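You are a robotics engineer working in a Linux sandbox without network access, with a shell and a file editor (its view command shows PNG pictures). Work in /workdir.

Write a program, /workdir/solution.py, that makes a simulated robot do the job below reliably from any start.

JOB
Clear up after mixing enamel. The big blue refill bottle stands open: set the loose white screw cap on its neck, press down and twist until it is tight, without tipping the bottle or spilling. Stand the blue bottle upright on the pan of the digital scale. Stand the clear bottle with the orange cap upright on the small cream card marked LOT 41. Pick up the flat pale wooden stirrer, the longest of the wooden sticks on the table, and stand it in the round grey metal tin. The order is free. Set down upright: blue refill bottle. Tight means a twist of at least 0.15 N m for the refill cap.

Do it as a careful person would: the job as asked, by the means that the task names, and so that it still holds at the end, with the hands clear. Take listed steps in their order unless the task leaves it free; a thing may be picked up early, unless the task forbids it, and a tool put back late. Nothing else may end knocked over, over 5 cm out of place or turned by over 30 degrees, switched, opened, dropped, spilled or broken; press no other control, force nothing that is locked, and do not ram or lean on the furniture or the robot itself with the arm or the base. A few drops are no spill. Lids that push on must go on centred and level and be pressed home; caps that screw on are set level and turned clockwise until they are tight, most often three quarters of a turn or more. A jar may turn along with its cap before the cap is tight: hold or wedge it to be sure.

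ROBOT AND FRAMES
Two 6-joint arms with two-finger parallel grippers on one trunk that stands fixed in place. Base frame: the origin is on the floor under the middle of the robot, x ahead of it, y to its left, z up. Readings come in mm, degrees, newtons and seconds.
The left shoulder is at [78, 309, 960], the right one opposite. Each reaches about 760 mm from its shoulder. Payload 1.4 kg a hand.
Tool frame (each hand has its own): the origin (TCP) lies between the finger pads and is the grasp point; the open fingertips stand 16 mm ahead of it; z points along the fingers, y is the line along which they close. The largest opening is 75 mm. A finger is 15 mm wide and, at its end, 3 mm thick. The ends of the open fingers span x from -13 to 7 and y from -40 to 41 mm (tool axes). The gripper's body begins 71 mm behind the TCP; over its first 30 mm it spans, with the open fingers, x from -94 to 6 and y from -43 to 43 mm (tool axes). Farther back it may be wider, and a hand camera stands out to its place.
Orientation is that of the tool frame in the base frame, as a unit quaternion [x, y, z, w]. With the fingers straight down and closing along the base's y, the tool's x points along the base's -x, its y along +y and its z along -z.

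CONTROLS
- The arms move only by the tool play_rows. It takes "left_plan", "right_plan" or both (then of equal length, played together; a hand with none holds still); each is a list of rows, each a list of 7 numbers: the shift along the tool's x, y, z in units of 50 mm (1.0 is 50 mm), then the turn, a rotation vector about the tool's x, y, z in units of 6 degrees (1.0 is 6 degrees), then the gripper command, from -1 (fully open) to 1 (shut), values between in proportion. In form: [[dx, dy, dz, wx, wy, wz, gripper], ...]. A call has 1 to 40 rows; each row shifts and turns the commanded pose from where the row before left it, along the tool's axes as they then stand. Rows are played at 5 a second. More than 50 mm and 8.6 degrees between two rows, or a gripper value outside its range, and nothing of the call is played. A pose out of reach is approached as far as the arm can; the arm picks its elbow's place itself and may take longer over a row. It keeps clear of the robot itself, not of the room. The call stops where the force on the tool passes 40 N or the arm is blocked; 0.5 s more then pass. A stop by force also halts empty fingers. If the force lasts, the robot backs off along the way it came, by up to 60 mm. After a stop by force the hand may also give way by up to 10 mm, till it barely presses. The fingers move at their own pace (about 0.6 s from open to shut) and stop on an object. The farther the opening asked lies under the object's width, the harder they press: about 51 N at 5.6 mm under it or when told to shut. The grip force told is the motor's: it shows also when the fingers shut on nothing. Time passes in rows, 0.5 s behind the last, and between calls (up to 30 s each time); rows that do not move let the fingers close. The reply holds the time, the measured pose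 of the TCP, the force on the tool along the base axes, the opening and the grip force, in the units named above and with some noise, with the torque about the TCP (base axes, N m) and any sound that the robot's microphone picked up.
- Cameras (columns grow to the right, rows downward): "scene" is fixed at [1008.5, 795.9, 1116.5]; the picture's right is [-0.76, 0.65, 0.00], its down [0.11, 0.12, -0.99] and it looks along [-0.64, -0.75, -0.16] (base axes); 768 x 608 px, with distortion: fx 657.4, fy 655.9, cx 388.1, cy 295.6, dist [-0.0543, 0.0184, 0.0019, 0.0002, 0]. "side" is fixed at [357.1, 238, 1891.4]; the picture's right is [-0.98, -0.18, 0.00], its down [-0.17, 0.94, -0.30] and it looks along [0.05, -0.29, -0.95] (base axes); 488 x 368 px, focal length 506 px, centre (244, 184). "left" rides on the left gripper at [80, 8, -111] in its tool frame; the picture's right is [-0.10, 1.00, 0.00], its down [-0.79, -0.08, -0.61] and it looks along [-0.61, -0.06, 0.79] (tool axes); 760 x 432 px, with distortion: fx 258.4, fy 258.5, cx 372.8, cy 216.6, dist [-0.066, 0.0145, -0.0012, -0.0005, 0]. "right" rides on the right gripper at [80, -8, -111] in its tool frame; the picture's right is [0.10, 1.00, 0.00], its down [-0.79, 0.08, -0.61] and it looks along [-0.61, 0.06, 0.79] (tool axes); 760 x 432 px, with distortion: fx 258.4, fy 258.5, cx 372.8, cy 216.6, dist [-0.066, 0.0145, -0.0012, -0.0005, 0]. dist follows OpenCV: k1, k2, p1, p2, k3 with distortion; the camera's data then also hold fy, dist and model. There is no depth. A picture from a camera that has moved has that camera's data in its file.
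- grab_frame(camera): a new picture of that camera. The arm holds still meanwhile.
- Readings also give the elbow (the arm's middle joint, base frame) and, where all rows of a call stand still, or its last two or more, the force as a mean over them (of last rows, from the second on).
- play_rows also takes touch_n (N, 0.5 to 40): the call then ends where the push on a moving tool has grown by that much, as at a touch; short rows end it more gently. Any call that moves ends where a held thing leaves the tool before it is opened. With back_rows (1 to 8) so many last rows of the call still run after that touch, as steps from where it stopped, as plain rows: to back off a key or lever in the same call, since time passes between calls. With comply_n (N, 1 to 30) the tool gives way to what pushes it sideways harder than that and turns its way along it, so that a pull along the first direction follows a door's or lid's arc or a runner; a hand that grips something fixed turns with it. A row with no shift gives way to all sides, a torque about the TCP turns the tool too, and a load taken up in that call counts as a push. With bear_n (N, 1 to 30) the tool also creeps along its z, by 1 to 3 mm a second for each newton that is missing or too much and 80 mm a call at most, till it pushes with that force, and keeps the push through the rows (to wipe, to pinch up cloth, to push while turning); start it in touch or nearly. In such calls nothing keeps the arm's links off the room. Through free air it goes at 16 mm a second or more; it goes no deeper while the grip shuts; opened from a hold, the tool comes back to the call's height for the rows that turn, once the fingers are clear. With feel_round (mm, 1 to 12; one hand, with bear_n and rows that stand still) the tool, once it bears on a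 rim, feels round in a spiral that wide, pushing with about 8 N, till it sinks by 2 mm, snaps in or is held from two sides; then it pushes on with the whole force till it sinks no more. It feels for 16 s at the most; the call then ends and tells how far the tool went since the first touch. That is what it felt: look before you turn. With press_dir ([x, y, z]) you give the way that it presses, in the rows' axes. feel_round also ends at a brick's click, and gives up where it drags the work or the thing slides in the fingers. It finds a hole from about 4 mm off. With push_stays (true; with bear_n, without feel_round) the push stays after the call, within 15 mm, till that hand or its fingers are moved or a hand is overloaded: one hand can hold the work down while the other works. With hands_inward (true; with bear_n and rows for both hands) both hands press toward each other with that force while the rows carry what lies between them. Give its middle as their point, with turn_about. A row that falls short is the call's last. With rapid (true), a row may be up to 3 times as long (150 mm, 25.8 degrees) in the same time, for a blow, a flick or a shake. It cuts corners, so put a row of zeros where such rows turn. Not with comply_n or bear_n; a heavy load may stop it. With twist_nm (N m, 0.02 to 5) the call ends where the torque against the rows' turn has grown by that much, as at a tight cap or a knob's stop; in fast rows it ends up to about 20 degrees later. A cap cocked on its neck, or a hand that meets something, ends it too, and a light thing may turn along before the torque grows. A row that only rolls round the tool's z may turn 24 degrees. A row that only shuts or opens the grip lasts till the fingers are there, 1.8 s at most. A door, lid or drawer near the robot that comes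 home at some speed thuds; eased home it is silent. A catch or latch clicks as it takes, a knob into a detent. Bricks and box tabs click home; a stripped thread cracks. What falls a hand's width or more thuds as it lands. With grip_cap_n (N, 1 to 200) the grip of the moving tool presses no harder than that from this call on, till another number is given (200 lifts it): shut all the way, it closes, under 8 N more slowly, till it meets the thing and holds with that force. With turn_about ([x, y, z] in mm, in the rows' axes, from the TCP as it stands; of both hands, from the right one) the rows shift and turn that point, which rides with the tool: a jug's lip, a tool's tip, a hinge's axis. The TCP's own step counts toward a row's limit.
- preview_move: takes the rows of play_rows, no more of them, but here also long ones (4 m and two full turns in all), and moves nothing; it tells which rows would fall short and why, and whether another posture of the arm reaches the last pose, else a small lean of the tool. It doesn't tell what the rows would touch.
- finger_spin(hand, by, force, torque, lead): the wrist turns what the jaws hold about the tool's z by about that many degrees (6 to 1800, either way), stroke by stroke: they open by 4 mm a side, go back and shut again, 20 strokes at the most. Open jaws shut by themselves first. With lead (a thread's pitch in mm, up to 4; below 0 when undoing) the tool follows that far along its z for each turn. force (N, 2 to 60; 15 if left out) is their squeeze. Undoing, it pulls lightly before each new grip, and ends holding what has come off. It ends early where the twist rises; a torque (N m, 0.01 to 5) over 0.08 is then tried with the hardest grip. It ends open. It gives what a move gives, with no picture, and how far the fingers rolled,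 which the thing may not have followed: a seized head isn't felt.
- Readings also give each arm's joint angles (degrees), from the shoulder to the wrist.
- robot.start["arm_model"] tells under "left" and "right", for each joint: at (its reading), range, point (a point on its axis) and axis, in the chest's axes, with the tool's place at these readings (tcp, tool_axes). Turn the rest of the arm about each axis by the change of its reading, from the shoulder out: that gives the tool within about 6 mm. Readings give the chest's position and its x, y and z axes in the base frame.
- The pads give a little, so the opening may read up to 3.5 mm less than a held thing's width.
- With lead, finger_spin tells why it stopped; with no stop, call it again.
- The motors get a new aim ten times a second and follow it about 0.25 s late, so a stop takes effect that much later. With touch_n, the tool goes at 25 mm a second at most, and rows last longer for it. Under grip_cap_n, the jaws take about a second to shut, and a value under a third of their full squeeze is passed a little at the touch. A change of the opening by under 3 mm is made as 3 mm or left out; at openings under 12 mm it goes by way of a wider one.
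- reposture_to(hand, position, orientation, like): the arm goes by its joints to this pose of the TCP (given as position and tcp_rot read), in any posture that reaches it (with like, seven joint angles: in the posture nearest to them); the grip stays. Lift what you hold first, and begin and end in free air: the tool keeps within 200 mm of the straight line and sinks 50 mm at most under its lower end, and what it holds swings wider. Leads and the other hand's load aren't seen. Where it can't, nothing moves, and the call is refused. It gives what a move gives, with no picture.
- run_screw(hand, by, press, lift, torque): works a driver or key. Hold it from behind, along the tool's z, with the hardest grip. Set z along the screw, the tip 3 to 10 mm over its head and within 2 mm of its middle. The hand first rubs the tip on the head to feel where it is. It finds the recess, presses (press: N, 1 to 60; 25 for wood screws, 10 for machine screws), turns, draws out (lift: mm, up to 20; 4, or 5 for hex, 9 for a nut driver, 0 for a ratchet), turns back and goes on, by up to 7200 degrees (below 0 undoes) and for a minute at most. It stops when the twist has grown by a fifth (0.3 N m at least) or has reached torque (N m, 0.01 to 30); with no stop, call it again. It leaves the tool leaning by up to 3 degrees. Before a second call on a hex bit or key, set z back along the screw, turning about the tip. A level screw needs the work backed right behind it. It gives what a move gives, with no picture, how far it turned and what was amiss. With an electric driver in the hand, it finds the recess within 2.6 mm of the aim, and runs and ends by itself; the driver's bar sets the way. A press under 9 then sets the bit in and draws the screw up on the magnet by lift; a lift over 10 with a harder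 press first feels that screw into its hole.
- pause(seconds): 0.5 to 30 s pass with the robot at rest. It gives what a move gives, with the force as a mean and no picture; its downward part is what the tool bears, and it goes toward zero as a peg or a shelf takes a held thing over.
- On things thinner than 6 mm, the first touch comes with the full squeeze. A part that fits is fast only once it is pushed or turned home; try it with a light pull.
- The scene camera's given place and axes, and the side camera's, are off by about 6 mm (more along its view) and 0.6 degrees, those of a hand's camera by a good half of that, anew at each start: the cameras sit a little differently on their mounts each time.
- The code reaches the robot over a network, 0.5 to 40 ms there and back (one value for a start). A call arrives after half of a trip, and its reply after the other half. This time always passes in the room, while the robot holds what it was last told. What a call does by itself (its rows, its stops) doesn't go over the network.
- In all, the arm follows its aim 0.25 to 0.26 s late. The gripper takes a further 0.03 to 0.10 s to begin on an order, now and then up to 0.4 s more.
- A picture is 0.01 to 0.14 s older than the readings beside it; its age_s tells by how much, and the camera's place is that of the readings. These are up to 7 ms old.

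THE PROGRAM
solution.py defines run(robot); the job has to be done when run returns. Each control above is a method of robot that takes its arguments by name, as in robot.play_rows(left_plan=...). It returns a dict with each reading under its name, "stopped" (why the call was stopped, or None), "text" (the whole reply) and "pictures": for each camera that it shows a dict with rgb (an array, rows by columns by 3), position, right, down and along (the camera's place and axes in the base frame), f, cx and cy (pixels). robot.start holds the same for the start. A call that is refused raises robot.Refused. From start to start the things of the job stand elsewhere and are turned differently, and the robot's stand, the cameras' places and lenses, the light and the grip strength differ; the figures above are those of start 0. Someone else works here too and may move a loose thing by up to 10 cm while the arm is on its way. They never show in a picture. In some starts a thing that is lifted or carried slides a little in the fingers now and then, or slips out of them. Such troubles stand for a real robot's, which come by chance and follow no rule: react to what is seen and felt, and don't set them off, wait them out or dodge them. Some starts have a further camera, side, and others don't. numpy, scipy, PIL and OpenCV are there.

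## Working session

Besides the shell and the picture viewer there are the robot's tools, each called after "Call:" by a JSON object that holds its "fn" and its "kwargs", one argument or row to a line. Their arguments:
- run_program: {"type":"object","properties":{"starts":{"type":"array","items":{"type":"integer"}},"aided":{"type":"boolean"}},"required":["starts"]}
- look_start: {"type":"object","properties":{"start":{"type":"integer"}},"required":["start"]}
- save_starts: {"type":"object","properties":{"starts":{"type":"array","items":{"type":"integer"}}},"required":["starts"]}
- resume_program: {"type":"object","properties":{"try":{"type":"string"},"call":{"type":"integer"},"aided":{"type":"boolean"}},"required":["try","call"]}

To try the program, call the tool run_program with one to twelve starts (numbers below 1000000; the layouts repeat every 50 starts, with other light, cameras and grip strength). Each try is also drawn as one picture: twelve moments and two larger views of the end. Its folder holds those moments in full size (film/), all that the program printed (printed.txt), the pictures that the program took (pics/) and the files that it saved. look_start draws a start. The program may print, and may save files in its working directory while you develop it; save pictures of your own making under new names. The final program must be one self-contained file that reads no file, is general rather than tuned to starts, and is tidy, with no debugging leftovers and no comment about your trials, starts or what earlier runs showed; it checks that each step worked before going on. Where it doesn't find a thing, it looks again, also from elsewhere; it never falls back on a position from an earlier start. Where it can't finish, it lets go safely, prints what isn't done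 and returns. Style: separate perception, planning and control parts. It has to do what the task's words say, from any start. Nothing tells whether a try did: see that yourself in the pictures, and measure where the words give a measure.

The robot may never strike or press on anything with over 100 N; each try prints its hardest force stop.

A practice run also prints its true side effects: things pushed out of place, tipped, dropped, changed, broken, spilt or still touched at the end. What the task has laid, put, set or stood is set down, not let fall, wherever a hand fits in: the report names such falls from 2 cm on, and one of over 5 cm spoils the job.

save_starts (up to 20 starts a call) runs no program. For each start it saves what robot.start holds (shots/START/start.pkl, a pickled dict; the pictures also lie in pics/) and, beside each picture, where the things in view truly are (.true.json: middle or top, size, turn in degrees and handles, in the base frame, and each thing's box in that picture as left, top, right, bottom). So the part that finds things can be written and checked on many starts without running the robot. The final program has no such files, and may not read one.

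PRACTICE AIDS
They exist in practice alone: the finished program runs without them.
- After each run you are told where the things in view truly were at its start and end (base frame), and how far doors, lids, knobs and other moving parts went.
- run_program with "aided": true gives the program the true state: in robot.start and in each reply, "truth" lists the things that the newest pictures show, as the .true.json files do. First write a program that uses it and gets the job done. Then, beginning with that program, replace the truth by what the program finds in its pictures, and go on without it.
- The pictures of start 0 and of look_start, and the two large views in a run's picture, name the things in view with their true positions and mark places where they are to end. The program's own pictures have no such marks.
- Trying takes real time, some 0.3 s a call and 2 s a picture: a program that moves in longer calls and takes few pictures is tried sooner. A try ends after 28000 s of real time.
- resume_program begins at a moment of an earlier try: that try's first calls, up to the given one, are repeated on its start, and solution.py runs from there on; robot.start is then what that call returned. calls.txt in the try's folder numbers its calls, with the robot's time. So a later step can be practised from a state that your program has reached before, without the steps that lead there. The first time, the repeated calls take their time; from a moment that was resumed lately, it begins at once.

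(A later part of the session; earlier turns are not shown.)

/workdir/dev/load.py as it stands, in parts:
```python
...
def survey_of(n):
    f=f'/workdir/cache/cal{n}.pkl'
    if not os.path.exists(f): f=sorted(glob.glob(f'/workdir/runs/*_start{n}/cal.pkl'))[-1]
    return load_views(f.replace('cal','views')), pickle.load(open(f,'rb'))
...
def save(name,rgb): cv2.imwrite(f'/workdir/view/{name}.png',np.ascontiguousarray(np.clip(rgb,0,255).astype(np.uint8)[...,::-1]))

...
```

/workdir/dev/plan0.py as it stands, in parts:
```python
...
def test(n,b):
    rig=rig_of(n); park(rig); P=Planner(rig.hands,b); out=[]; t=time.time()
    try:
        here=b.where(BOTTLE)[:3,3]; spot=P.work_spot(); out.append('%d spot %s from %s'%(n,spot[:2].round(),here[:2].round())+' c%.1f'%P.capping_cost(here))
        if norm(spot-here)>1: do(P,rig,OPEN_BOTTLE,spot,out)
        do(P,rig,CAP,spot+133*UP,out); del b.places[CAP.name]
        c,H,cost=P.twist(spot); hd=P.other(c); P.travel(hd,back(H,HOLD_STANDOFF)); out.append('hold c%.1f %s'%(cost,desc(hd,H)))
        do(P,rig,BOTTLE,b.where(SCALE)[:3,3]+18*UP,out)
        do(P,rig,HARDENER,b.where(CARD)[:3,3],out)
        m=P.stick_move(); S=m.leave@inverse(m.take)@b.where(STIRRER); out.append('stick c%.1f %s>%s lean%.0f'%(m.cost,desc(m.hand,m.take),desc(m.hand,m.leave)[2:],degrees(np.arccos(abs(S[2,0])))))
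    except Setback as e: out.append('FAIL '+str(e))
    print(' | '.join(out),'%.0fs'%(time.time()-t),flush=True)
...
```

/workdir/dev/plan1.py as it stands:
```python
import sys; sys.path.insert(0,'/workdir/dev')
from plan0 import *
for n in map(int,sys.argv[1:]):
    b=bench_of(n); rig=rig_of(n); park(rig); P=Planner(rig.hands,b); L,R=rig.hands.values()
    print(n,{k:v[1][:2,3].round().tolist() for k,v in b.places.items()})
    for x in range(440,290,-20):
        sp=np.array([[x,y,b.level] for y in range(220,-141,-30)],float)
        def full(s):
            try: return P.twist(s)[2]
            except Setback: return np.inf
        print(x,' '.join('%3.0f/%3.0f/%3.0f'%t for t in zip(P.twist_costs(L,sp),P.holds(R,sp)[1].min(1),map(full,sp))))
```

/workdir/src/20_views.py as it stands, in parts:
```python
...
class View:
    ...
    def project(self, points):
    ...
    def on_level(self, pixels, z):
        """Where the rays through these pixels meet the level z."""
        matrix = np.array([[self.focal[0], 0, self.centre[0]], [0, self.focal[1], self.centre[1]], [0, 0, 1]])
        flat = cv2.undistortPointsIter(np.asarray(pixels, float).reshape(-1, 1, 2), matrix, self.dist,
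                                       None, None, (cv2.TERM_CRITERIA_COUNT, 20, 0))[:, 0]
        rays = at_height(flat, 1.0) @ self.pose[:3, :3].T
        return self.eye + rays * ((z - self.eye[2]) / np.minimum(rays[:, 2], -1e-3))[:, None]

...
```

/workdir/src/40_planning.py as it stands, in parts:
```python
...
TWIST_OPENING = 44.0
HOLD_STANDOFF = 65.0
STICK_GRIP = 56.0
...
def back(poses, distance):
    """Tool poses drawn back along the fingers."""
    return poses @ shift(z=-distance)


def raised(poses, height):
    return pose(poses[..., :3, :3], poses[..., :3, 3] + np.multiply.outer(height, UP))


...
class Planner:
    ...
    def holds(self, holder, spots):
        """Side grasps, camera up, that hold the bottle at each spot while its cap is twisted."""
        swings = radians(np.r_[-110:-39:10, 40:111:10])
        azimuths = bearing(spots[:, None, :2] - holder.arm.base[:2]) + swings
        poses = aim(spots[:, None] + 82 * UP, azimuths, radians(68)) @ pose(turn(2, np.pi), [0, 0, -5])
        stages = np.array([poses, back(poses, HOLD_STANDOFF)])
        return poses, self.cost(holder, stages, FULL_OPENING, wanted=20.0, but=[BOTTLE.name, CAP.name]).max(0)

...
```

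```bash
cd /workdir && python3 - <<'E'
s=open('src/40_planning.py').read()
s=s.replace("swings = radians(np.r_[-110:-39:10, 40:111:10])","swings = radians(np.r_[-90:-49:4, 50:91:4])")
s=s.replace("stages = np.array([poses, back(poses, HOLD_STANDOFF)])","stages = np.array([poses, raised(poses, HOLD_STANDOFF)])").replace("HOLD_STANDOFF = 65.0","HOLD_STANDOFF = 80.0")
open('src/40_planning.py','w').write(s)
s=open('dev/plan0.py').read().replace("back(H,HOLD_STANDOFF)","raised(H,HOLD_STANDOFF)"); open('dev/plan0.py','w').write(s)
E
OMP_NUM_THREADS=1 python3 dev/plan1.py 5; cat > /tmp/a.py <<'E'
import sys; sys.path.insert(0,'/workdir/dev')
from plan0 import *
views,c=survey_of(5); v=[w for w in views if not w.side][0]
im=cv2.resize((255*(v.rgb/255.)**.6).astype(np.uint8),None,fx=2,fy=2,interpolation=cv2.INTER_CUBIC)
def line(a,b,col): p=(v.project(np.array([a,b],float))*2+.5).round().astype(int); cv2.line(im,tuple(map(int,p[0])),tuple(map(int,p[1])),col,1)
for x,y,z,col in ((135,410,875,(255,0,0)),): line([x,-y,z],[x,y,z],col); line([x,y,z],[-100,y,z],col); line([x,y,z],[x,y,z-50],col); line([x,-y,z],[x,-y,z-50],col)
v2=[w for w in views if not w.side][1]
im2=cv2.resize((255*(v2.rgb/255.)**.6).astype(np.uint8),None,fx=2,fy=2,interpolation=cv2.INTER_CUBIC)
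im,im1,v=im2,im,v2
for x,y,z,col in ((135,410,875,(255,0,0)),): line([x,-y,z],[x,y,z],col); line([x,y,z],[-100,y,z],col);line([x,-y,z],[-100,-y,z],col)
print(im1.shape,im2.shape)
a,b=(im1,im2) if im1.shape[0]>im2.shape[0] else (im2,im1)
save('a',np.vstack([a[330:730,250:1226],b[:400]]))
E
python3 /tmp/a.py
```

```text
5 {'blue bottle': [383.0, 115.0], 'white cap': [484.0, 189.0], 'clear bottle': [313.0, -344.0], 'tin': [532.0, -212.0], 'card': [397.0, -207.0], 'scale': [523.0, -21.0], 'stirrer': [513.0, -330.0]}
440   0/inf/inf   0/inf/inf   0/inf/inf   0/  1/  2   1/  1/  2   3/  1/  4 inf/  1/inf inf/  1/inf inf/  1/inf inf/  1/inf inf/  2/ 16 inf/  3/ 27 inf/  2/ 36
420   0/inf/inf   0/inf/inf   0/  2/  3   0/  1/  1   0/  1/  1   1/  1/  2   3/  1/  4 inf/  1/inf inf/  1/inf inf/  1/ 26 inf/  1/ 24 inf/  1/ 14 inf/  1/ 17
400   0/inf/inf   0/inf/inf   0/  1/  1   0/  1/  1   0/  1/  1   0/  1/  1   1/  1/  2   3/  1/  4 inf/  1/  3 inf/  1/ 21 inf/  1/ 12 inf/  1/  4 inf/  1/  3
380   0/inf/inf   0/  2/  3   0/  1/  1   0/  1/  1   0/  1/  1   0/  1/  1   0/  1/  1   1/  1/  2 inf/  1/  2 inf/  1/  6 inf/  1/  3 inf/  1/  1 inf/  1/  1
360   0/inf/inf   0/  1/  1   0/  1/  1   0/  1/  1   0/  1/  1   0/  1/  1   0/  1/  1   0/  1/  1   2/  1/  1 inf/  1/  1 inf/  1/  1 inf/  1/  1 inf/  1/  1
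340   0/  3/ 35   0/  1/ 32   0/  5/ 32   0/  8/ 14   0/  4/  5   0/  3/  3   0/  1/  1   0/  1/  1   1/  1/  1   3/  1/  1 inf/  1/  3 inf/  1/ 14 inf/  1/ 15
320   0/  1/inf   0/  1/inf   0/  1/inf   0/  7/inf   0/ 17/inf   0/ 16/inf   0/ 12/  4   0/  8/ 14   0/  3/  4   2/  2/  4 inf/  1/inf inf/  1/inf inf/  1/inf
300   0/  1/inf   0/  1/inf   0/  1/inf   0/  2/inf   0/  3/inf   0/  2/inf   0/  1/inf   0/  1/inf   0/  7/inf   1/  8/inf   4/  1/ 36 inf/  1/inf inf/  1/inf
(1216, 1536, 3) (736, 976, 3)
```

View /workdir/view/a.png

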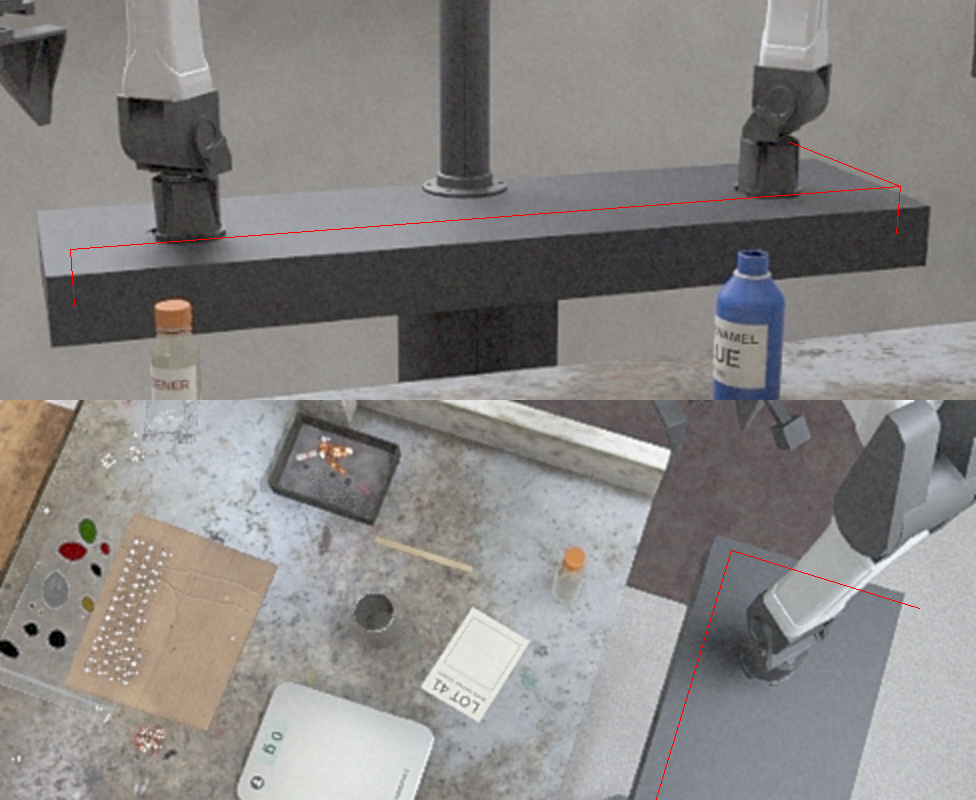

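```bash
cd /workdir && cat > /tmp/a.py <<'E'
import sys; sys.path.insert(0,'/workdir/dev')
from plan0 import *
views,c=survey_of(5); F=sorted([w for w in views if not w.side],key=lambda v:-v.rgb.shape[0])
print(c['bases']['left'][:3,3],c['bases']['right'][:3,3])
f=least_squares(lambda p:np.r_[F[0].project(p).astype(float)-[149,303.5],F[1].project(p)-[358,68.5]],[140,-410,860],diff_step=1e-3); print(f.x,f.fun)
for z in (850,860,870): print(F[0].on_level([[589.5,268.5],[149,303.5]],z))
E
python3 /tmp/a.py
```

```text
[ 66.2 298.1 957.9] [  63.2 -300.   956.5]
[ 153.4 -429.8  856.6] [ 0.  0.  0. -0.]
[[ 135.3  447.6  850. ]
 [ 130.2 -429.3  850. ]]
[[ 170.4  423.8  860. ]
 [ 165.4 -430.1  860. ]]
[[ 205.6  400.   870. ]
 [ 200.7 -430.9  870. ]]
```

```bash
cd /workdir && sed -i 's/heights\[(xy\[..., 0\] < 135) \& (np.abs(xy\[..., 1\]) < 410)\] = 115/heights[(xy[..., 0] < 160) \& (np.abs(xy[..., 1]) < 440)] = 108/' src/35_bench.py && grep -n "< 160" src/35_bench.py && OMP_NUM_THREADS=1 python3 dev/plan0.py | sed 's/ r-\?0 y-\?0//g; s/ room[12][0-9]//g'
```

```text
77:        heights[(xy[..., 0] < 160) & (np.abs(xy[..., 1]) < 440)] = 108
0 spot [448. 136.] from [448. 136.] c3.5 | white c0.5 l t20 lee14>t20 lee31 up154 len262 | hold c3.2 r t68 r-107 y67 lee9 | blue  c4.5 r t50 lee30>t50 lee17 up41 len257 | clear c0.1 r t10 lee44>t10 lee28 up20 len183 | stick c1.6 r t30 r-2 y-1 lee31>t62 r110 y-59 lee8 lean7 1s
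1 spot [392. -96.] from [392. -96.] c0.9 | white c0.1 r t10 lee25>t10 lee29 up153 len220 | hold c0.9 l t68 r90 y-68 lee19 | blue  c0.1 r t10 lee34>t10 lee38 up38 len345 | clear c3.8 r t10 r-22 y4 lee43>t10 r-11 y2 lee41 up80 len326 | stick c14.2 r t10 r-30 y-5 lee48>t78 r90 y-78 lee10 lean7 2s
3 spot [368. -58.] from [423. 274.] cinf | blue  c0.2 l t10 lee38>t10 lee17 up20 len361 | white c0.3 l t15 lee34>t15 lee17 up153 len474 | hold c0.9 l t68 r75 y-68 lee20 | blue  c0.5 l t20 lee27>t20 lee16 up39 len228 | clear c0.1 r t10 lee37>t10 lee28 up20 len282 | stick c0.0 r t20 r10 y4 lee40>t70 r97 y-70 lee18 lean0 2s
5 spot [383. 115.] from [383. 115.] c0.9 | white c0.0 l t5 lee24>t5 lee26 up153 len153 | hold c0.9 r t68 r-102 y68 lee16 | blue  c1.4 r t30 lee25>t30 lee21 up39 len213 | clear c0.1 r t0 lee48>t0 lee35 up20 len204 | stick c0.0 r t30 r-4 y-2 lee48>t60 r96 y-60 lee22 leannan 2s
6 spot [404. 140.] from [487. 315.] cinf | blue  c0.1 l t10 lee27>t10 lee35 up20 len194 room48 | white c0.5 l t20 lee15>t20 lee37 up153 len378 | hold c1.0 r t68 r-105 y68 lee13 | blue  c3.6 l t40 lee41>t40 lee11 up40 len261 | clear c2.7 r t40 lee21>t40 lee47 up22 len200 | stick c7.8 r t40 r7 y6 lee37>t57 r-114 y47 lee2 lean18 2s
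8 spot [404. 122.] from [599. 202.] cinf | blue  c1.4 l t30 lee20>t30 lee47 up21 len211 | white c0.1 l t10 lee19>t10 lee29 up153 len251 | hold c0.9 r t68 r-104 y68 lee14 | blue  c2.7 l t40 lee43>t40 lee21 up40 len215 | clear c0.1 r t10 lee44>t10 lee27 up20 len137 | stick c4.8 r t35 r3 y2 lee43>t59 r114 y-53 lee4 lean13 2s
13 spot [384.  78.] from [384.  78.] c0.9 | white c0.1 l t10 lee17>t10 lee28 up153 len258 | hold c0.9 r t68 r-78 y68 lee16 | blue  c2.7 r t40 lee37>t40 lee21 up40 len234 | clear c0.1 r t10 lee21>t10 lee41 up20 len119 | stick c2.1 r t35 r-4 y-3 lee44>t56 r-104 y52 lee14 lean13 2s
14 spot [386. 176.] from [326. 180.] cinf | blue  c0.1 l t0 lee41>t0 lee34 up20 len60 room40 | white c0.0 l t5 r14 y1 lee24>t5 r14 y1 lee28 up153 len151 | hold c1.4 r t68 r-107 y67 lee11 | blue  c1.4 l t30 lee44>t30 lee20 up39 len224 | clear c0.5 r t0 r38 y-0 lee38>t0 r13 y-0 lee32 up20 len220 | stick c0.0 r t35 r3 y2 lee48>t55 r-93 y55 lee25 lean0 2s
20 spot [384. -83.] from [384. -83.] c1.2 | white c0.5 r t20 lee16>t20 lee36 up153 len353 | hold c0.9 l t68 r78 y-68 lee15 | blue  c0.1 r t10 lee34>t10 lee30 up38 len302 | clear c0.1 r t0 r13 y-0 lee46>t0 r12 y-0 lee33 up44 len250 | stick c23.9 r t15 r-13 y-4 lee35>t58 r-96 y57 lee22 lean18 1s
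FAIL no arm finds room to work on the bottle 1s
29 spot [ 399. -121.] from [ 399. -121.] c1.0 | white c0.2 r t15 lee19>t15 lee33 up153 len255 | hold c0.9 l t68 r104 y-68 lee14 | blue  c0.1 r t10 lee35>t10 lee33 up38 len291 | clear c0.2 r t0 r-24 y0 lee35>t0 r-12 y0 lee32 up19 len131 | FAIL no arm finds room to move the stirrer 2s
30 spot [386. 158.] from [456. 352.] cinf | blue  c0.1 l t10 lee32>t10 lee39 up20 len207 room41 | white c0.1 l t10 lee18>t10 lee34 up153 len338 | hold c1.0 r t68 r-106 y68 lee12 | blue  c1.6 l t30 lee46>t30 lee14 up39 len229 | clear c0.1 r t10 lee47>t10 lee25 up20 len214 | stick c1.8 r t35 r9 y6 lee42>t57 r-104 y55 lee11 lean7 2s
47 spot [458. 122.] from [438. 245.] cinf | blue  c0.1 l t10 lee35>t10 lee25 up20 len125 room48 | white c1.4 l t30 lee15>t30 lee36 up154 len382 | hold c3.6 r t68 r-107 y67 lee10 | blue  c6.7 l t60 lee35>t60 lee17 up41 len259 | clear c0.5 r t20 lee39>t20 lee20 up21 len104 | FAIL no arm finds room to move the stirrer 1s/workdir/dev/plan0.py:30: RuntimeWarning: invalid value encountered in arccos
  m=P.stick_move(); S=m.leave@inverse(m.take)@b.where(STIRRER); out.append('stick c%.1f %s>%s lean%.0f'%(m.cost,desc(m.hand,m.take),desc(m.hand,m.leave)[2:],degrees(np.arccos(abs(S[2,0])))))
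```

```bash
cd /workdir && ls && ls src dev tools && wc -l src/* && cat build.sh && cat src/05_things.py src/06_trace.py src/10_geometry.py
```

```text
build.sh
cache
dev
pics
runs
shots
solution.py
src
start0
tools
view
dev:
__pycache__
ba0.py
base.py
bench0.py
cal1.py
det0.py
e1.py
e2.py
e3.py
e4.py
e5.py
e6.py
e7.py
e8.py
e9.py
edges.pkl
edges.py
edges2.py
edges3.py
edges4.py
fit0.py
fr.py
gauge.py
hold0.py
hold1.py
load.py
mounts.npy
plan0.py
plan1.py
refit.py
shape.py
tri.py
util.py

src:
05_things.py
06_trace.py
10_geometry.py
20_views.py
30_things.py
35_bench.py
40_planning.py
50_control.py

tools:
mont.py
summ.py
summ2.py
    1 src/05_things.py
    2 src/06_trace.py
  222 src/10_geometry.py
  304 src/20_views.py
  229 src/30_things.py
   98 src/35_bench.py
  280 src/40_planning.py
  138 src/50_control.py
 1274 total
#!/bin/bash
# build.sh [extra files...]  -> solution.py
cd /workdir; python3 - "$@" <<'P'
import glob,sys
parts=[open(f).read().strip('\n') for f in sorted(glob.glob('src/*.py'))+sys.argv[1:]]
open('solution.py','w').write('\n\n\n'.join(parts)+'\n')
P
python3 -c "import ast;ast.parse(open('/workdir/solution.py').read())"
TABLE_GUESS = 760.0
def trace(*a):
    pass
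import copy
from collections import namedtuple
from contextlib import suppress

import cv2
import numpy as np
from numpy import degrees, radians
from numpy.linalg import norm
from scipy import ndimage
from scipy.optimize import least_squares
from scipy.spatial import cKDTree
from scipy.spatial.distance import cdist
from scipy.spatial.transform import Rotation

SIDES = ("left", "right")
UP = np.array([0.0, 0.0, 1.0])
FULL_OPENING = 75.0


class Setback(Exception):
    """A step did not work out and has to be tried again or given up."""


# ======================================================================================
# Geometry and kinematics (mm and radians; a pose is a 4 x 4 matrix in the base frame)
# ======================================================================================

def turn(axis, angle):
    """Rotation matrices about the x (0), y (1) or z (2) axis, for any shape of angle."""
    angle = np.asarray(angle, float)
    i, j = (axis + 1) % 3, (axis + 2) % 3
    rot = np.zeros(angle.shape + (3, 3))
    rot[..., axis, axis] = 1.0
    rot[..., i, i] = rot[..., j, j] = np.cos(angle)
    rot[..., j, i] = np.sin(angle)
    rot[..., i, j] = -rot[..., j, i]
    return rot


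def pose(rot, point):
    point = np.asarray(point, float)
    out = np.zeros(np.broadcast_shapes(rot.shape[:-2], point.shape[:-1]) + (4, 4))
    out[..., :3, :3], out[..., :3, 3], out[..., 3, 3] = rot, point, 1.0
    return out


def shift(x=0.0, y=0.0, z=0.0):
    return pose(np.eye(3), [x, y, z])


def inverse(frame):
    rot = np.swapaxes(frame[..., :3, :3], -1, -2)
    return pose(rot, -(rot @ frame[..., :3, 3:])[..., 0])


def place(frame, points):
    """Points given in a frame, in the frame's parent."""
    return np.asarray(points, float) @ np.swapaxes(frame[..., :3, :3], -1, -2) + (
        frame[..., None, :3, 3] if frame.ndim > 2 else frame[:3, 3])


def nudge(six):
    """The pose of a shift (first three numbers) and a rotation vector (last three)."""
    six = np.asarray(six, float)
    return pose(Rotation.from_rotvec(six[..., 3:]).as_matrix(), six[..., :3])


def gap(start, end):
    """Shift and rotation vector that lead from one pose to another, in the first one's axes."""
    step = inverse(start) @ end
    return np.concatenate([step[..., :3, 3], Rotation.from_matrix(step[..., :3, :3]).as_rotvec()], -1)


def straight(start, end, count):
    """Poses along the straight way between two poses, both included."""
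    return start @ nudge(np.linspace(0, 1, count + 1)[:, None] * gap(start, end))


def aim(point, azimuth, tilt):
    """Tool pose with level closing axis and fingers tilted from straight down toward azimuth."""
    return pose(turn(2, azimuth) @ turn(1, np.pi - np.asarray(tilt)), point)


def heading(angle):
    return np.stack([np.cos(angle), np.sin(angle)], -1)


def bearing(vector):
    return np.arctan2(vector[..., 1], vector[..., 0])


def wrapped(angle):
    return (angle + np.pi) % (2 * np.pi) - np.pi


def unit(vector):
    return vector / norm(vector, axis=-1, keepdims=True)


def at_height(xy, z):
    xy = np.asarray(xy, float)
    return np.concatenate([xy, np.broadcast_to(z, xy.shape[:-1])[..., None]], -1)


def combinations(*axes):
    return [grid.ravel() for grid in np.meshgrid(*axes, indexing="ij")]


class Arm:
    """Closed-form kinematics over azimuth, shoulder, elbow, wrist pitch, wrist yaw and roll."""

    JOINTS = [0, 1, 3, 4, 5, 6]

    def __init__(self, model, chest):
        points = np.array(model["point"])[self.JOINTS] + chest
        axes = np.array(model["axis"])[self.JOINTS]
        tool = pose(Rotation.from_matrix(np.array(model["tool_axes"]).T).as_matrix(),
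                    np.array(model["tcp"]) + chest)
        wrist = points[5] + axes[5] * ((points[4] - points[5]) @ axes[5])
        outward = np.cross(axes[1], UP)
        self.base = at_height(points[0, :2], points[1, 2])
        self.stand = shift(*self.base)
        self.wrist_in_tool = place(inverse(tool), wrist)
        chain = (np.array([*points[1:4], wrist]) - self.base) @ np.array([outward, UP]).T
        self.shoulder_out = chain[0, 0]
        links = np.diff(chain, axis=0)
        self.lengths = norm(links, axis=1)
        upper, fore = np.arctan2(links[:2, 0], links[:2, 1])
        azimuth = bearing(outward)
        pitch, yaw, roll = self._wrist_angles(azimuth, tool[:3, :3])
        angles = np.array([azimuth, upper, fore - upper, pitch - fore, yaw, roll])
        yaw_axis = (turn(2, azimuth) @ turn(1, pitch))[:, 0]
        self.signs = np.sign([axes[0, 2], 1, 1, 1, axes[4] @ yaw_axis, axes[5] @ tool[:3, 2]])
        self.zero = angles - self.signs * radians(model["at"])[self.JOINTS]
        ends = self.zero[:, None] + self.signs[:, None] * radians(model["range"])[self.JOINTS]
        self.low, self.high = ends.min(1), ends.max(1)

    def angles(self, readings):
        return self.zero + self.signs * radians(readings)[self.JOINTS]

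    @staticmethod
    def _wrist_angles(azimuth, rot):
        local = turn(2, -azimuth) @ rot
        pitch = np.arctan2(local[..., 0, 2], local[..., 2, 2]) % (2 * np.pi)
        yaw = -np.arcsin(np.clip(local[..., 1, 2], -1, 1))
        rest = turn(1, -pitch) @ local
        return pitch, yaw, np.arctan2(-rest[..., 0, 1], rest[..., 0, 0])

    def links(self, angles):
        """Shoulder, elbow, wrist-pitch joint and wrist; the wrist link's axes; the tool's pose."""
        slopes = np.cumsum(angles[..., 1:4], -1)
        zero = np.zeros_like(slopes[..., :1])
        out = self.shoulder_out + np.cumsum(np.concatenate([zero, self.lengths * np.sin(slopes)], -1), -1)
        rise = np.cumsum(np.concatenate([zero, self.lengths * np.cos(slopes)], -1), -1)
        joints = place(self.stand, at_height(out[..., None] * heading(angles[..., :1]), rise))
        link = self.stand[:3, :3] @ turn(2, angles[..., 0]) @ turn(1, slopes[..., 2])
        rot = link @ turn(0, angles[..., 4]) @ turn(2, angles[..., 5])
        return joints, link, pose(rot, joints[..., 3, :] - rot @ self.wrist_in_tool)

    def forward(self, angles):
        return self.links(np.asarray(angles))[2]

    def backward(self, tool):
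        """Elbow-up angles for tool poses; out of reach, the elbow comes out below zero."""
        tool = inverse(self.stand) @ tool
        wrist = tool[..., :3, 3] + tool[..., :3, :3] @ self.wrist_in_tool
        azimuth = bearing(wrist)
        pitch, yaw, roll = self._wrist_angles(azimuth, tool[..., :3, :3])
        upper, fore, last = self.lengths
        out = norm(wrist[..., :2], axis=-1) - self.shoulder_out - last * np.sin(pitch)
        rise = wrist[..., 2] - last * np.cos(pitch)
        cosine = (out ** 2 + rise ** 2 - upper ** 2 - fore ** 2) / (2 * upper * fore)
        elbow = np.arccos(np.clip(cosine, -1, 1)) - np.maximum(cosine - 1, 0)
        shoulder = np.arctan2(out, rise) - np.arctan2(fore * np.sin(elbow), upper + fore * np.cos(elbow))
        return np.stack([azimuth, shoulder, elbow, pitch - shoulder - elbow, yaw, roll], -1)

    def levers(self, angles):
        """The lever (mm) with which the hand's weight turns each joint."""
        joints, link, tool = self.links(angles)
        weight = tool[..., :3, 3] + tool[..., :3, :3] @ np.array([-38.0, 0, -130])
        axes = np.stack([link[..., 1]] * 4 + [link[..., 0], tool[..., :3, 2]], -2)
        levers = (axes * np.cross(weight[..., None, :] - joints[..., [0, 0, 1, 2, 3, 3], :], -UP)).sum(-1)
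        return levers * [0, 1, 1, 1, 1, 1]

    def leeway(self, angles):
        """How far (degrees) the worst joint is from its end or the elbow from being stretched."""
        room = np.minimum(angles - self.low, self.high - angles).min(-1)
        return degrees(np.minimum(room, (angles[..., 2] - radians(14)) / 2))


def gripper_hulls(opening):
    """Corner points, in the tool frame, of the convex parts that the hand's camera sees."""
    half = opening / 2
    fingers = [[(x, sign * (half + y), z) for z, xs, ys in (
        (17, (-8, 8), (0, 3)), (-46, (-70, 9), (0, 25)), (-70, (-96, 10), (0, 25)))
        for x in xs for y in ys] for sign in (-1, 1)]
    rail = [(x, y, z) for x in (-96, 10) for y in (-46, 46) for z in (-60, -100)]
    return [np.array(part, float) for part in (*fingers, rail)]


def gripper_balls(opening):
    """Balls (x, y, z, radius) in the tool frame that cover the fingers, body and camera."""
    rows = ((12, 2, 4, (-3, 3)), (-2, 4, 6, (-10, 1)), (-18, 7, 8, (-25, -12, 0)),
            (-34, 10, 11, (-42, -22, -2)), (-48, 12, 13, (-64, -44, -24, -4)),
            (-62, 13, 14, (-84, -58, -31, -4)))
    balls = [(x, sign * (opening / 2 + y), z, radius)
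             for z, y, radius, xs in rows for x in xs for sign in (-1, 1)]
    balls += [(x, y, -74, 17) for x in (-80, -56, -31, -6) for y in (-32, 0, 32)]
    balls += [(-44, 0, z, 36) for z in (-105, -135, -170)] + [(-78, 0, -100, 18)]
    balls += [(x, 0, -124, 10) for x in (0, 20, 40, 60)] + [(85, y, -121, 17) for y in (-9, 9)]
    return np.array(balls, float)


def arm_balls(arm, angles, tool_balls):
    """Centres and radii of the balls that cover a whole arm with the given balls at its tool."""
    joints, link, tool = arm.links(angles)
    parts = np.array([0.15, 0.4, 0.65, 0.9])[:, None]
    upper, fore = (joints[..., k, None, :] * (1 - parts) + joints[..., k + 1, None, :] * parts for k in (0, 1))
    motor = joints[..., 3, :] + link @ np.array([-65.0, 0, -5])
    centres = np.concatenate([place(tool, tool_balls[:, :3]), motor[..., None, :],
                              joints[..., 1:3, :], fore, upper], -2)
    return centres, np.concatenate([tool_balls[:, 3], [46, 52, 48], np.full(8, 42)])
```

```bash
cd /workdir && cat src/20_views.py
```

```text
# ======================================================================================
# Perception: pictures, and the true poses of the cameras that took them
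# ======================================================================================

class Grid:
    """A level raster of square cells; rows run along the base's x, columns along its y."""

    def __init__(self, low, high, cell):
        self.low, self.cell = np.asarray(low, float), cell
        self.shape = tuple(np.ceil((np.asarray(high) - self.low) / cell).astype(int))

    def points(self):
        return self.xy(np.stack(np.indices(self.shape), -1))

    def xy(self, index):
        return self.low + np.asarray(index) * self.cell

    def filled(self, corners):
        """Ones on the cells within the convex hull of these points."""
        cells = np.rint((corners[:, 1::-1] - self.low[::-1]) / self.cell * 16).astype(np.int32)
        return cv2.fillConvexPoly(np.zeros(self.shape, np.float32), cv2.convexHull(cells), 1.0, shift=4)

    def index(self, xy):
        cells = np.rint((np.asarray(xy)[..., :2] - self.low) / self.cell).astype(int)
        return np.clip(cells[..., 0], 0, self.shape[0] - 1), np.clip(cells[..., 1], 0, self.shape[1] - 1)


class View:
    """One picture with its camera; `pose` starts as told and is corrected later."""

    def __init__(self, picture, side=None, angles=None):
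        self.rgb = np.ascontiguousarray(picture["rgb"])
        axes = np.array([picture["right"], picture["down"], picture["along"]]).T
        self.told = pose(Rotation.from_matrix(axes).as_matrix(), picture["position"])
        self.pose = self.told
        self.focal = np.array([picture["f"], picture.get("fy", picture["f"])])
        self.centre = np.array([picture["cx"], picture["cy"]])
        self.dist = np.array(picture.get("dist", np.zeros(5)), float)
        self.side, self.angles = side, angles
        self.open = np.full(self.rgb.shape[:2], 255, np.uint8)
        self.tints = {}

    def tinted(self, tint=None):
        """The picture as a function of its three colours; without one, their smoothed logarithms."""
        if tint not in self.tints:
            colours = cv2.GaussianBlur(self.rgb.astype(np.float32), (0, 0), 0.7)
            self.tints[tint] = tint(*cv2.split(colours)).astype(np.float32) if tint else np.log(colours + 40)
        return self.tints[tint]

    @property
    def eye(self):
        return self.pose[:3, 3]

    def project(self, points):
        local = place(inverse(self.pose), points)
        xy = local[..., :2] / np.maximum(local[..., 2:], 1e-3)
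        x, y = xy[..., 0], xy[..., 1]
        k1, k2, p1, p2, k3 = self.dist
        r2 = np.minimum(x * x + y * y, 4.0)
        skew = np.stack([2 * p1 * x * y + p2 * (r2 + 2 * x * x), p1 * (r2 + 2 * y * y) + 2 * p2 * x * y], -1)
        skew[r2 >= 4.0] = 0
        pixels = (xy * (1 + r2 * (k1 + r2 * (k2 + r2 * k3)))[..., None] + skew) * self.focal + self.centre
        return np.clip(pixels, -3000, 3000).astype(np.float32)

    def on_level(self, pixels, z):
        """Where the rays through these pixels meet the level z."""
        matrix = np.array([[self.focal[0], 0, self.centre[0]], [0, self.focal[1], self.centre[1]], [0, 0, 1]])
        flat = cv2.undistortPointsIter(np.asarray(pixels, float).reshape(-1, 1, 2), matrix, self.dist,
                                       None, None, (cv2.TERM_CRITERIA_COUNT, 20, 0))[:, 0]
        rays = at_height(flat, 1.0) @ self.pose[:3, :3].T
        return self.eye + rays * ((z - self.eye[2]) / np.minimum(rays[:, 2], -1e-3))[:, None]

    def sample(self, points, image=None):
        """Colours at these points of the room, and which of the points the picture shows."""
        pixels = self.project(points)
        flat = pixels.reshape(-1, 2)
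        padded = np.resize(flat, (-(-len(flat) // 1024), 1024, 2))
        image = self.rgb if image is None else image
        values = cv2.remap(image, padded, None, cv2.INTER_LINEAR, borderMode=cv2.BORDER_REPLICATE)
        shown = cv2.remap(self.open, padded, None, cv2.INTER_NEAREST).ravel()[:len(flat)] > 0
        values = values.reshape(-1, *image.shape[2:])[:len(flat)]
        return values.reshape(pixels.shape[:-1] + image.shape[2:]), shown.reshape(pixels.shape[:-1])

    def cover(self, corners, margin):
        """Mark a convex body as being in the way."""
        corners = corners[place(inverse(self.pose), corners)[:, 2] > 10]
        if len(corners) > 2:
            outline = cv2.convexHull(np.rint(self.project(corners)).astype(np.int32))
            cv2.fillConvexPoly(self.open, outline, 0)
            cv2.polylines(self.open, [outline], True, 0, 2 * margin)

    def cover_balls(self, centres, radii):
        rim = heading(np.linspace(0, 2 * np.pi, 10, endpoint=False))
        for centre, radius in zip(centres, radii):
            ray = unit(centre - self.eye)
            if ray @ self.pose[:3, 2] > 0.25:
                across = unit(np.cross(ray, self.pose[:3, 0]))
                self.cover(centre + radius * rim @ np.array([across, np.cross(ray, across)]), 1)


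class Specks:
    """The specks of the table top that a view shows, taken from a rectified copy of it."""

    CELL = 1.2

    def __init__(self, view, table):
        reach = min(2.0 * (view.eye[2] - table), 750.0) if view.side else np.inf
        low = np.maximum(view.eye[:2] - reach, [-100, -850])
        grid = Grid(low, np.minimum(view.eye[:2] + reach, [950, 850]), self.CELL)
        points = at_height(grid.points(), table)
        grey, shown = view.sample(points, cv2.cvtColor(view.rgb, cv2.COLOR_RGB2GRAY))
        shown &= norm(points[..., :2] - view.eye[:2], axis=-1) < reach
        shown = cv2.erode(shown.astype(np.uint8), np.ones((7, 7), np.uint8))
        column, row, width, height = cv2.boundingRect(shown)
        self.xy, self.looks = np.zeros((0, 2)), np.zeros((0, 128), np.float32)
        if min(width, height) > 20:
            window = np.s_[row:row + height, column:column + width]
            grey = np.ascontiguousarray(grey[window])
            sift = cv2.SIFT_create(2500, contrastThreshold=0.01)
            spots = {spot.pt: spot for spot in sift.detect(grey, np.ascontiguousarray(shown[window]))}
            for spot in spots.values():
                spot.angle = 0
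            if spots:
                spots, self.looks = sift.compute(grey, list(spots.values()))
                self.xy = grid.xy(np.array([spot.pt[::-1] for spot in spots]) + [row, column])
        self.rays = unit(place(inverse(view.pose), at_height(self.xy, table)))

    def shared_with(self, other):
        """Indices of the specks that both show and that lie on one plane."""
        none = np.zeros(0, int), np.zeros(0, int)
        if min(len(self.xy), len(other.xy)) < 20:
            return none
        found = [best for best, second in cv2.BFMatcher().knnMatch(self.looks, other.looks, k=2)
                 if best.distance < 0.8 * second.distance]
        mine, theirs = np.array([(m.queryIdx, m.trainIdx) for m in found], int).reshape(-1, 2).T
        near = norm(self.xy[mine] - other.xy[theirs], axis=1) < 130
        if near.sum() < 25:
            return none
        mine, theirs = mine[near], theirs[near]
        _, agree = cv2.findHomography(self.xy[mine], other.xy[theirs], cv2.RANSAC, 1.5)
        if agree is None or agree.sum() < 25:
            return none
        return mine[agree.ravel() > 0], theirs[agree.ravel() > 0]


def meet_level(cameras, rays, z):
    rays = (cameras[..., :3, :3] @ rays[..., None])[..., 0]
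    return cameras[..., :3, 3] + rays * ((z - cameras[..., 2, 3]) / rays[..., 2])[..., None]


def ray_error(cameras, points, rays):
    """By how much (radians) rays of these cameras miss their points."""
    local = ((points - cameras[..., :3, 3])[..., None, :] @ cameras[..., :3, :3])[..., 0, :]
    return unit(local) - rays


def spread(millimetres, angle):
    return np.array([millimetres] * 3 + [radians(angle)] * 3)


def finger_outline():
    """Points on the open fingers' outline as the hand's camera sees it, with outward normals."""
    z = np.arange(8.0, -45, -2)
    outer = np.interp(-z, [-7.7, 0.3, 10.3, 15.3, 20.3, 45.3], [2.4, 3.76, 5.5, 6.64, 8.48, 18.95])
    inner = np.interp(-z, [-7.7, 5.3, 30.3], [-0.8, -0.76, 0.1])
    edges = [(8.4, y, h, 0, 1, 0) for y, h in zip(outer, z)] + [(8.4, 1.2, 10.75, 0, 0, 1.3)] * 6
    edges += [(-13.7 + 0.8 * h, y, h, 0, -1, 0) for y, h in zip(inner, z) if h > -27]
    edges = np.array(edges) + [0, FULL_OPENING / 2, 0, 0, 0, 0]
    edges = np.vstack([edges, edges * [1, -1, 1, 1, -1, 1]])
    return edges[:, :3], edges[:, 3:]


def tcp_in_camera(views, mount):
    """Where a hand's TCP lies in its camera's frame, from the open fingers' dark outline."""
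    steady = np.median([cv2.cvtColor(view.rgb, cv2.COLOR_RGB2GRAY) for view in views], 0)
    steady = np.log(steady + 10).astype(np.float32)
    points, normals = finger_outline()
    camera = copy.copy(views[0])
    camera.pose, best = mount, np.zeros(3)
    for step, count, width in ((1.5, 9, 1.5), (0.6, 4, 0.8), (0.2, 4, 0.6)):
        shifts = best + np.transpose(combinations(*[np.arange(-count, count + 1) * step] * 3))
        outside, inside = (camera.sample(points + way * normals + shifts[:, None], steady)[0]
                           for way in (width, -width))
        best = shifts[np.clip(outside - inside, -1, 1).mean(1).argmax()]
    return place(inverse(mount), best)


class Calibration:
    """What the readings miss: joint offsets, camera mounts and the table's exact height.

    The speckled table top is the reference. A survey fixes the unknowns and maps the specks;
    each later picture of a hand is located on that map and refreshes its joint offsets.
    """

    OFFSET_SPREAD = radians([0.4, 0.6, 0.3, 2.5, 2.5, 2.5])
    BASE_SPREAD = np.array([7.0, 7.0, 4.0, *radians([0.4, 1.5, 0.01])])
    USUAL_LEVERS = np.array([0, 400, 280, 0, 0, 0])
    GIVE = radians([0, 0.0008, 0.001, 0.003, 0.002, 0.002])
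    SLACK = radians([0, 0, 0, 0.15, 0.2, 0.15])

    def __init__(self, arms, start_views):
        self.arms, self.table = arms, TABLE_GUESS
        self.offsets = {side: np.zeros(6) for side in SIDES}
        self.told_mounts = {view.side: inverse(arms[view.side].forward(view.angles)) @ view.told
                            for view in start_views if view.side}
        self.mounts = dict(self.told_mounts)
        self.general_offsets = dict(self.offsets)
        self.map_points = self.map_looks = None

    def camera(self, side, angles, offsets=None):
        return self.arms[side].forward(angles + self.error(side, angles, offsets)) @ self.mounts[side]

    def error(self, side, angles, offsets=None):
        """What has to be added to the angles as read: the offsets and the sag under the hand's weight."""
        levers = self.arms[side].levers(angles)
        sag = self.GIVE * (levers - self.USUAL_LEVERS) + self.SLACK * np.tanh(levers / 8)
        return sag + (self.offsets[side] if offsets is None else offsets)

    def fit(self, views):
        """Adjust all unknowns so that the views agree on where the specks lie."""
        for view in views:
            if not hasattr(view, "specks"):
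                view.specks = Specks(view, self.table)
        ties, mapped = [], [set() for _ in views]
        for a, first in enumerate(views):
            for b, second in enumerate(views[:a]):
                mine, theirs = first.specks.shared_with(second.specks)
                mapped[a].update(mine)
                mapped[b].update(theirs)
                for k in np.random.default_rng(0).permutation(len(mine))[:36]:
                    ties.append((a, b, *first.specks.rays[mine[k]], *second.specks.rays[theirs[k]]))
        if any(sum(len(m) > 40 for m, v in zip(mapped, views) if v.side == side) < 3 for side in SIDES):
            raise Setback("the hand cameras show too little of the table to calibrate the arms")
        ties = np.array(ties)
        first, second = ties[:, 0].astype(int), ties[:, 1].astype(int)
        scale = np.concatenate([[3.0], np.tile(np.r_[self.OFFSET_SPREAD, spread(3.5, 0.35), self.BASE_SPREAD], 2)]
                               + [spread(0.6, 0.15) if view.side else spread(6, 0.6) for view in views])
        told = np.array([view.told for view in views])
        owned = {side: [k for k, view in enumerate(views) if view.side == side] for side in SIDES}
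        angles = {side: np.array([views[k].angles for k in owned[side]]) for side in SIDES}
        tcps = {side: tcp_in_camera([views[k] for k in owned[side]], self.told_mounts[side]) for side in SIDES}

        def unpack(x):
            x = x * scale
            cameras = told.copy()
            for side, own in zip(SIDES, x[1:37].reshape(2, 18)):
                self.offsets[side], self.mounts[side] = own[:6], self.told_mounts[side] @ nudge(own[6:12])
                self.arms[side].stand = shift(*self.arms[side].base) @ nudge(own[12:])
                cameras[owned[side]] = self.camera(side, angles[side])
            return TABLE_GUESS + x[0], cameras @ nudge(x[37:].reshape(-1, 6))

        def residuals(x):
            table, cameras = unpack(x)
            one, two = cameras[first], cameras[second]
            points = (meet_level(one, ties[:, 2:5], table) + meet_level(two, ties[:, 5:8], table)) / 2
            errors = ray_error(one, points, ties[:, 2:5])[:, :2], ray_error(two, points, ties[:, 5:8])[:, :2]
            fingers = [place(self.mounts[side], tcps[side]) / 0.4 for side in SIDES]
            return np.concatenate([errors[0].ravel() / 0.002, errors[1].ravel() / 0.002, *fingers, x])

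        x = np.zeros(len(scale))
        for softness in (30.0, 10.0, 3.0, 1.0, 0.5, 0.5, 0.5):
            errors = residuals(x)
            slopes = np.array([(residuals(x + 1e-4 * step) - errors) / 1e-4 for step in np.eye(len(x))])
            weights = 1 / (1 + (errors / softness) ** 2)
            weights[-len(x) - 6:] = 1
            x -= np.linalg.solve((slopes * weights) @ slopes.T, slopes @ (weights * errors))
        self.cost = (np.log1p((errors[:-len(x) - 6] / 0.5) ** 2).sum() / 4, (x[37:] ** 2).sum(), (x[:37] ** 2).sum()); self.x = x
        self.table, cameras = unpack(x)
        self.general_offsets = dict(self.offsets)
        for view, camera in zip(views, cameras):
            view.pose = camera
        kept = [(view, sorted(indices)) for view, indices in zip(views, mapped) if view.side and indices]
        self.map_points = np.concatenate([meet_level(v.pose, v.specks.rays[k], self.table) for v, k in kept])
        self.map_looks = np.concatenate([v.specks.looks[k] for v, k in kept])

    def locate(self, view):
        """Correct a hand's view, and that arm's joint offsets, by the specks that it shows."""
        side, general = view.side, self.general_offsets[view.side]
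        view.pose = self.camera(side, view.angles, general)
        specks = Specks(view, self.table)
        mine, theirs = [], []
        for k, near in enumerate(cKDTree(self.map_points[:, :2]).query_ball_point(specks.xy, 14)):
            if near:
                unlike = norm(self.map_looks[near] - specks.looks[k], axis=1)
                if unlike.min() < 210:
                    mine.append(k)
                    theirs.append(near[unlike.argmin()])
        points, rays, scale = self.map_points[theirs], specks.rays[mine], radians(0.4)

        def residuals(x):
            errors = ray_error(self.camera(side, view.angles, general + x * scale), points, rays)
            return np.concatenate([errors[:, :2].ravel() / 0.002, x])

        found = False
        if len(mine) >= 20:
            x = np.zeros(6)
            for softness in (5.0, 1.0):
                fit = least_squares(residuals, x, loss="cauchy", f_scale=softness)
                x = fit.x
            view.support = int((norm(fit.fun[:-6].reshape(-1, 2), axis=1) < 2).sum())
            found = view.support >= 15
        self.offsets[side] = general + x * scale if found else general
        view.pose = self.camera(side, view.angles)
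        return found
```

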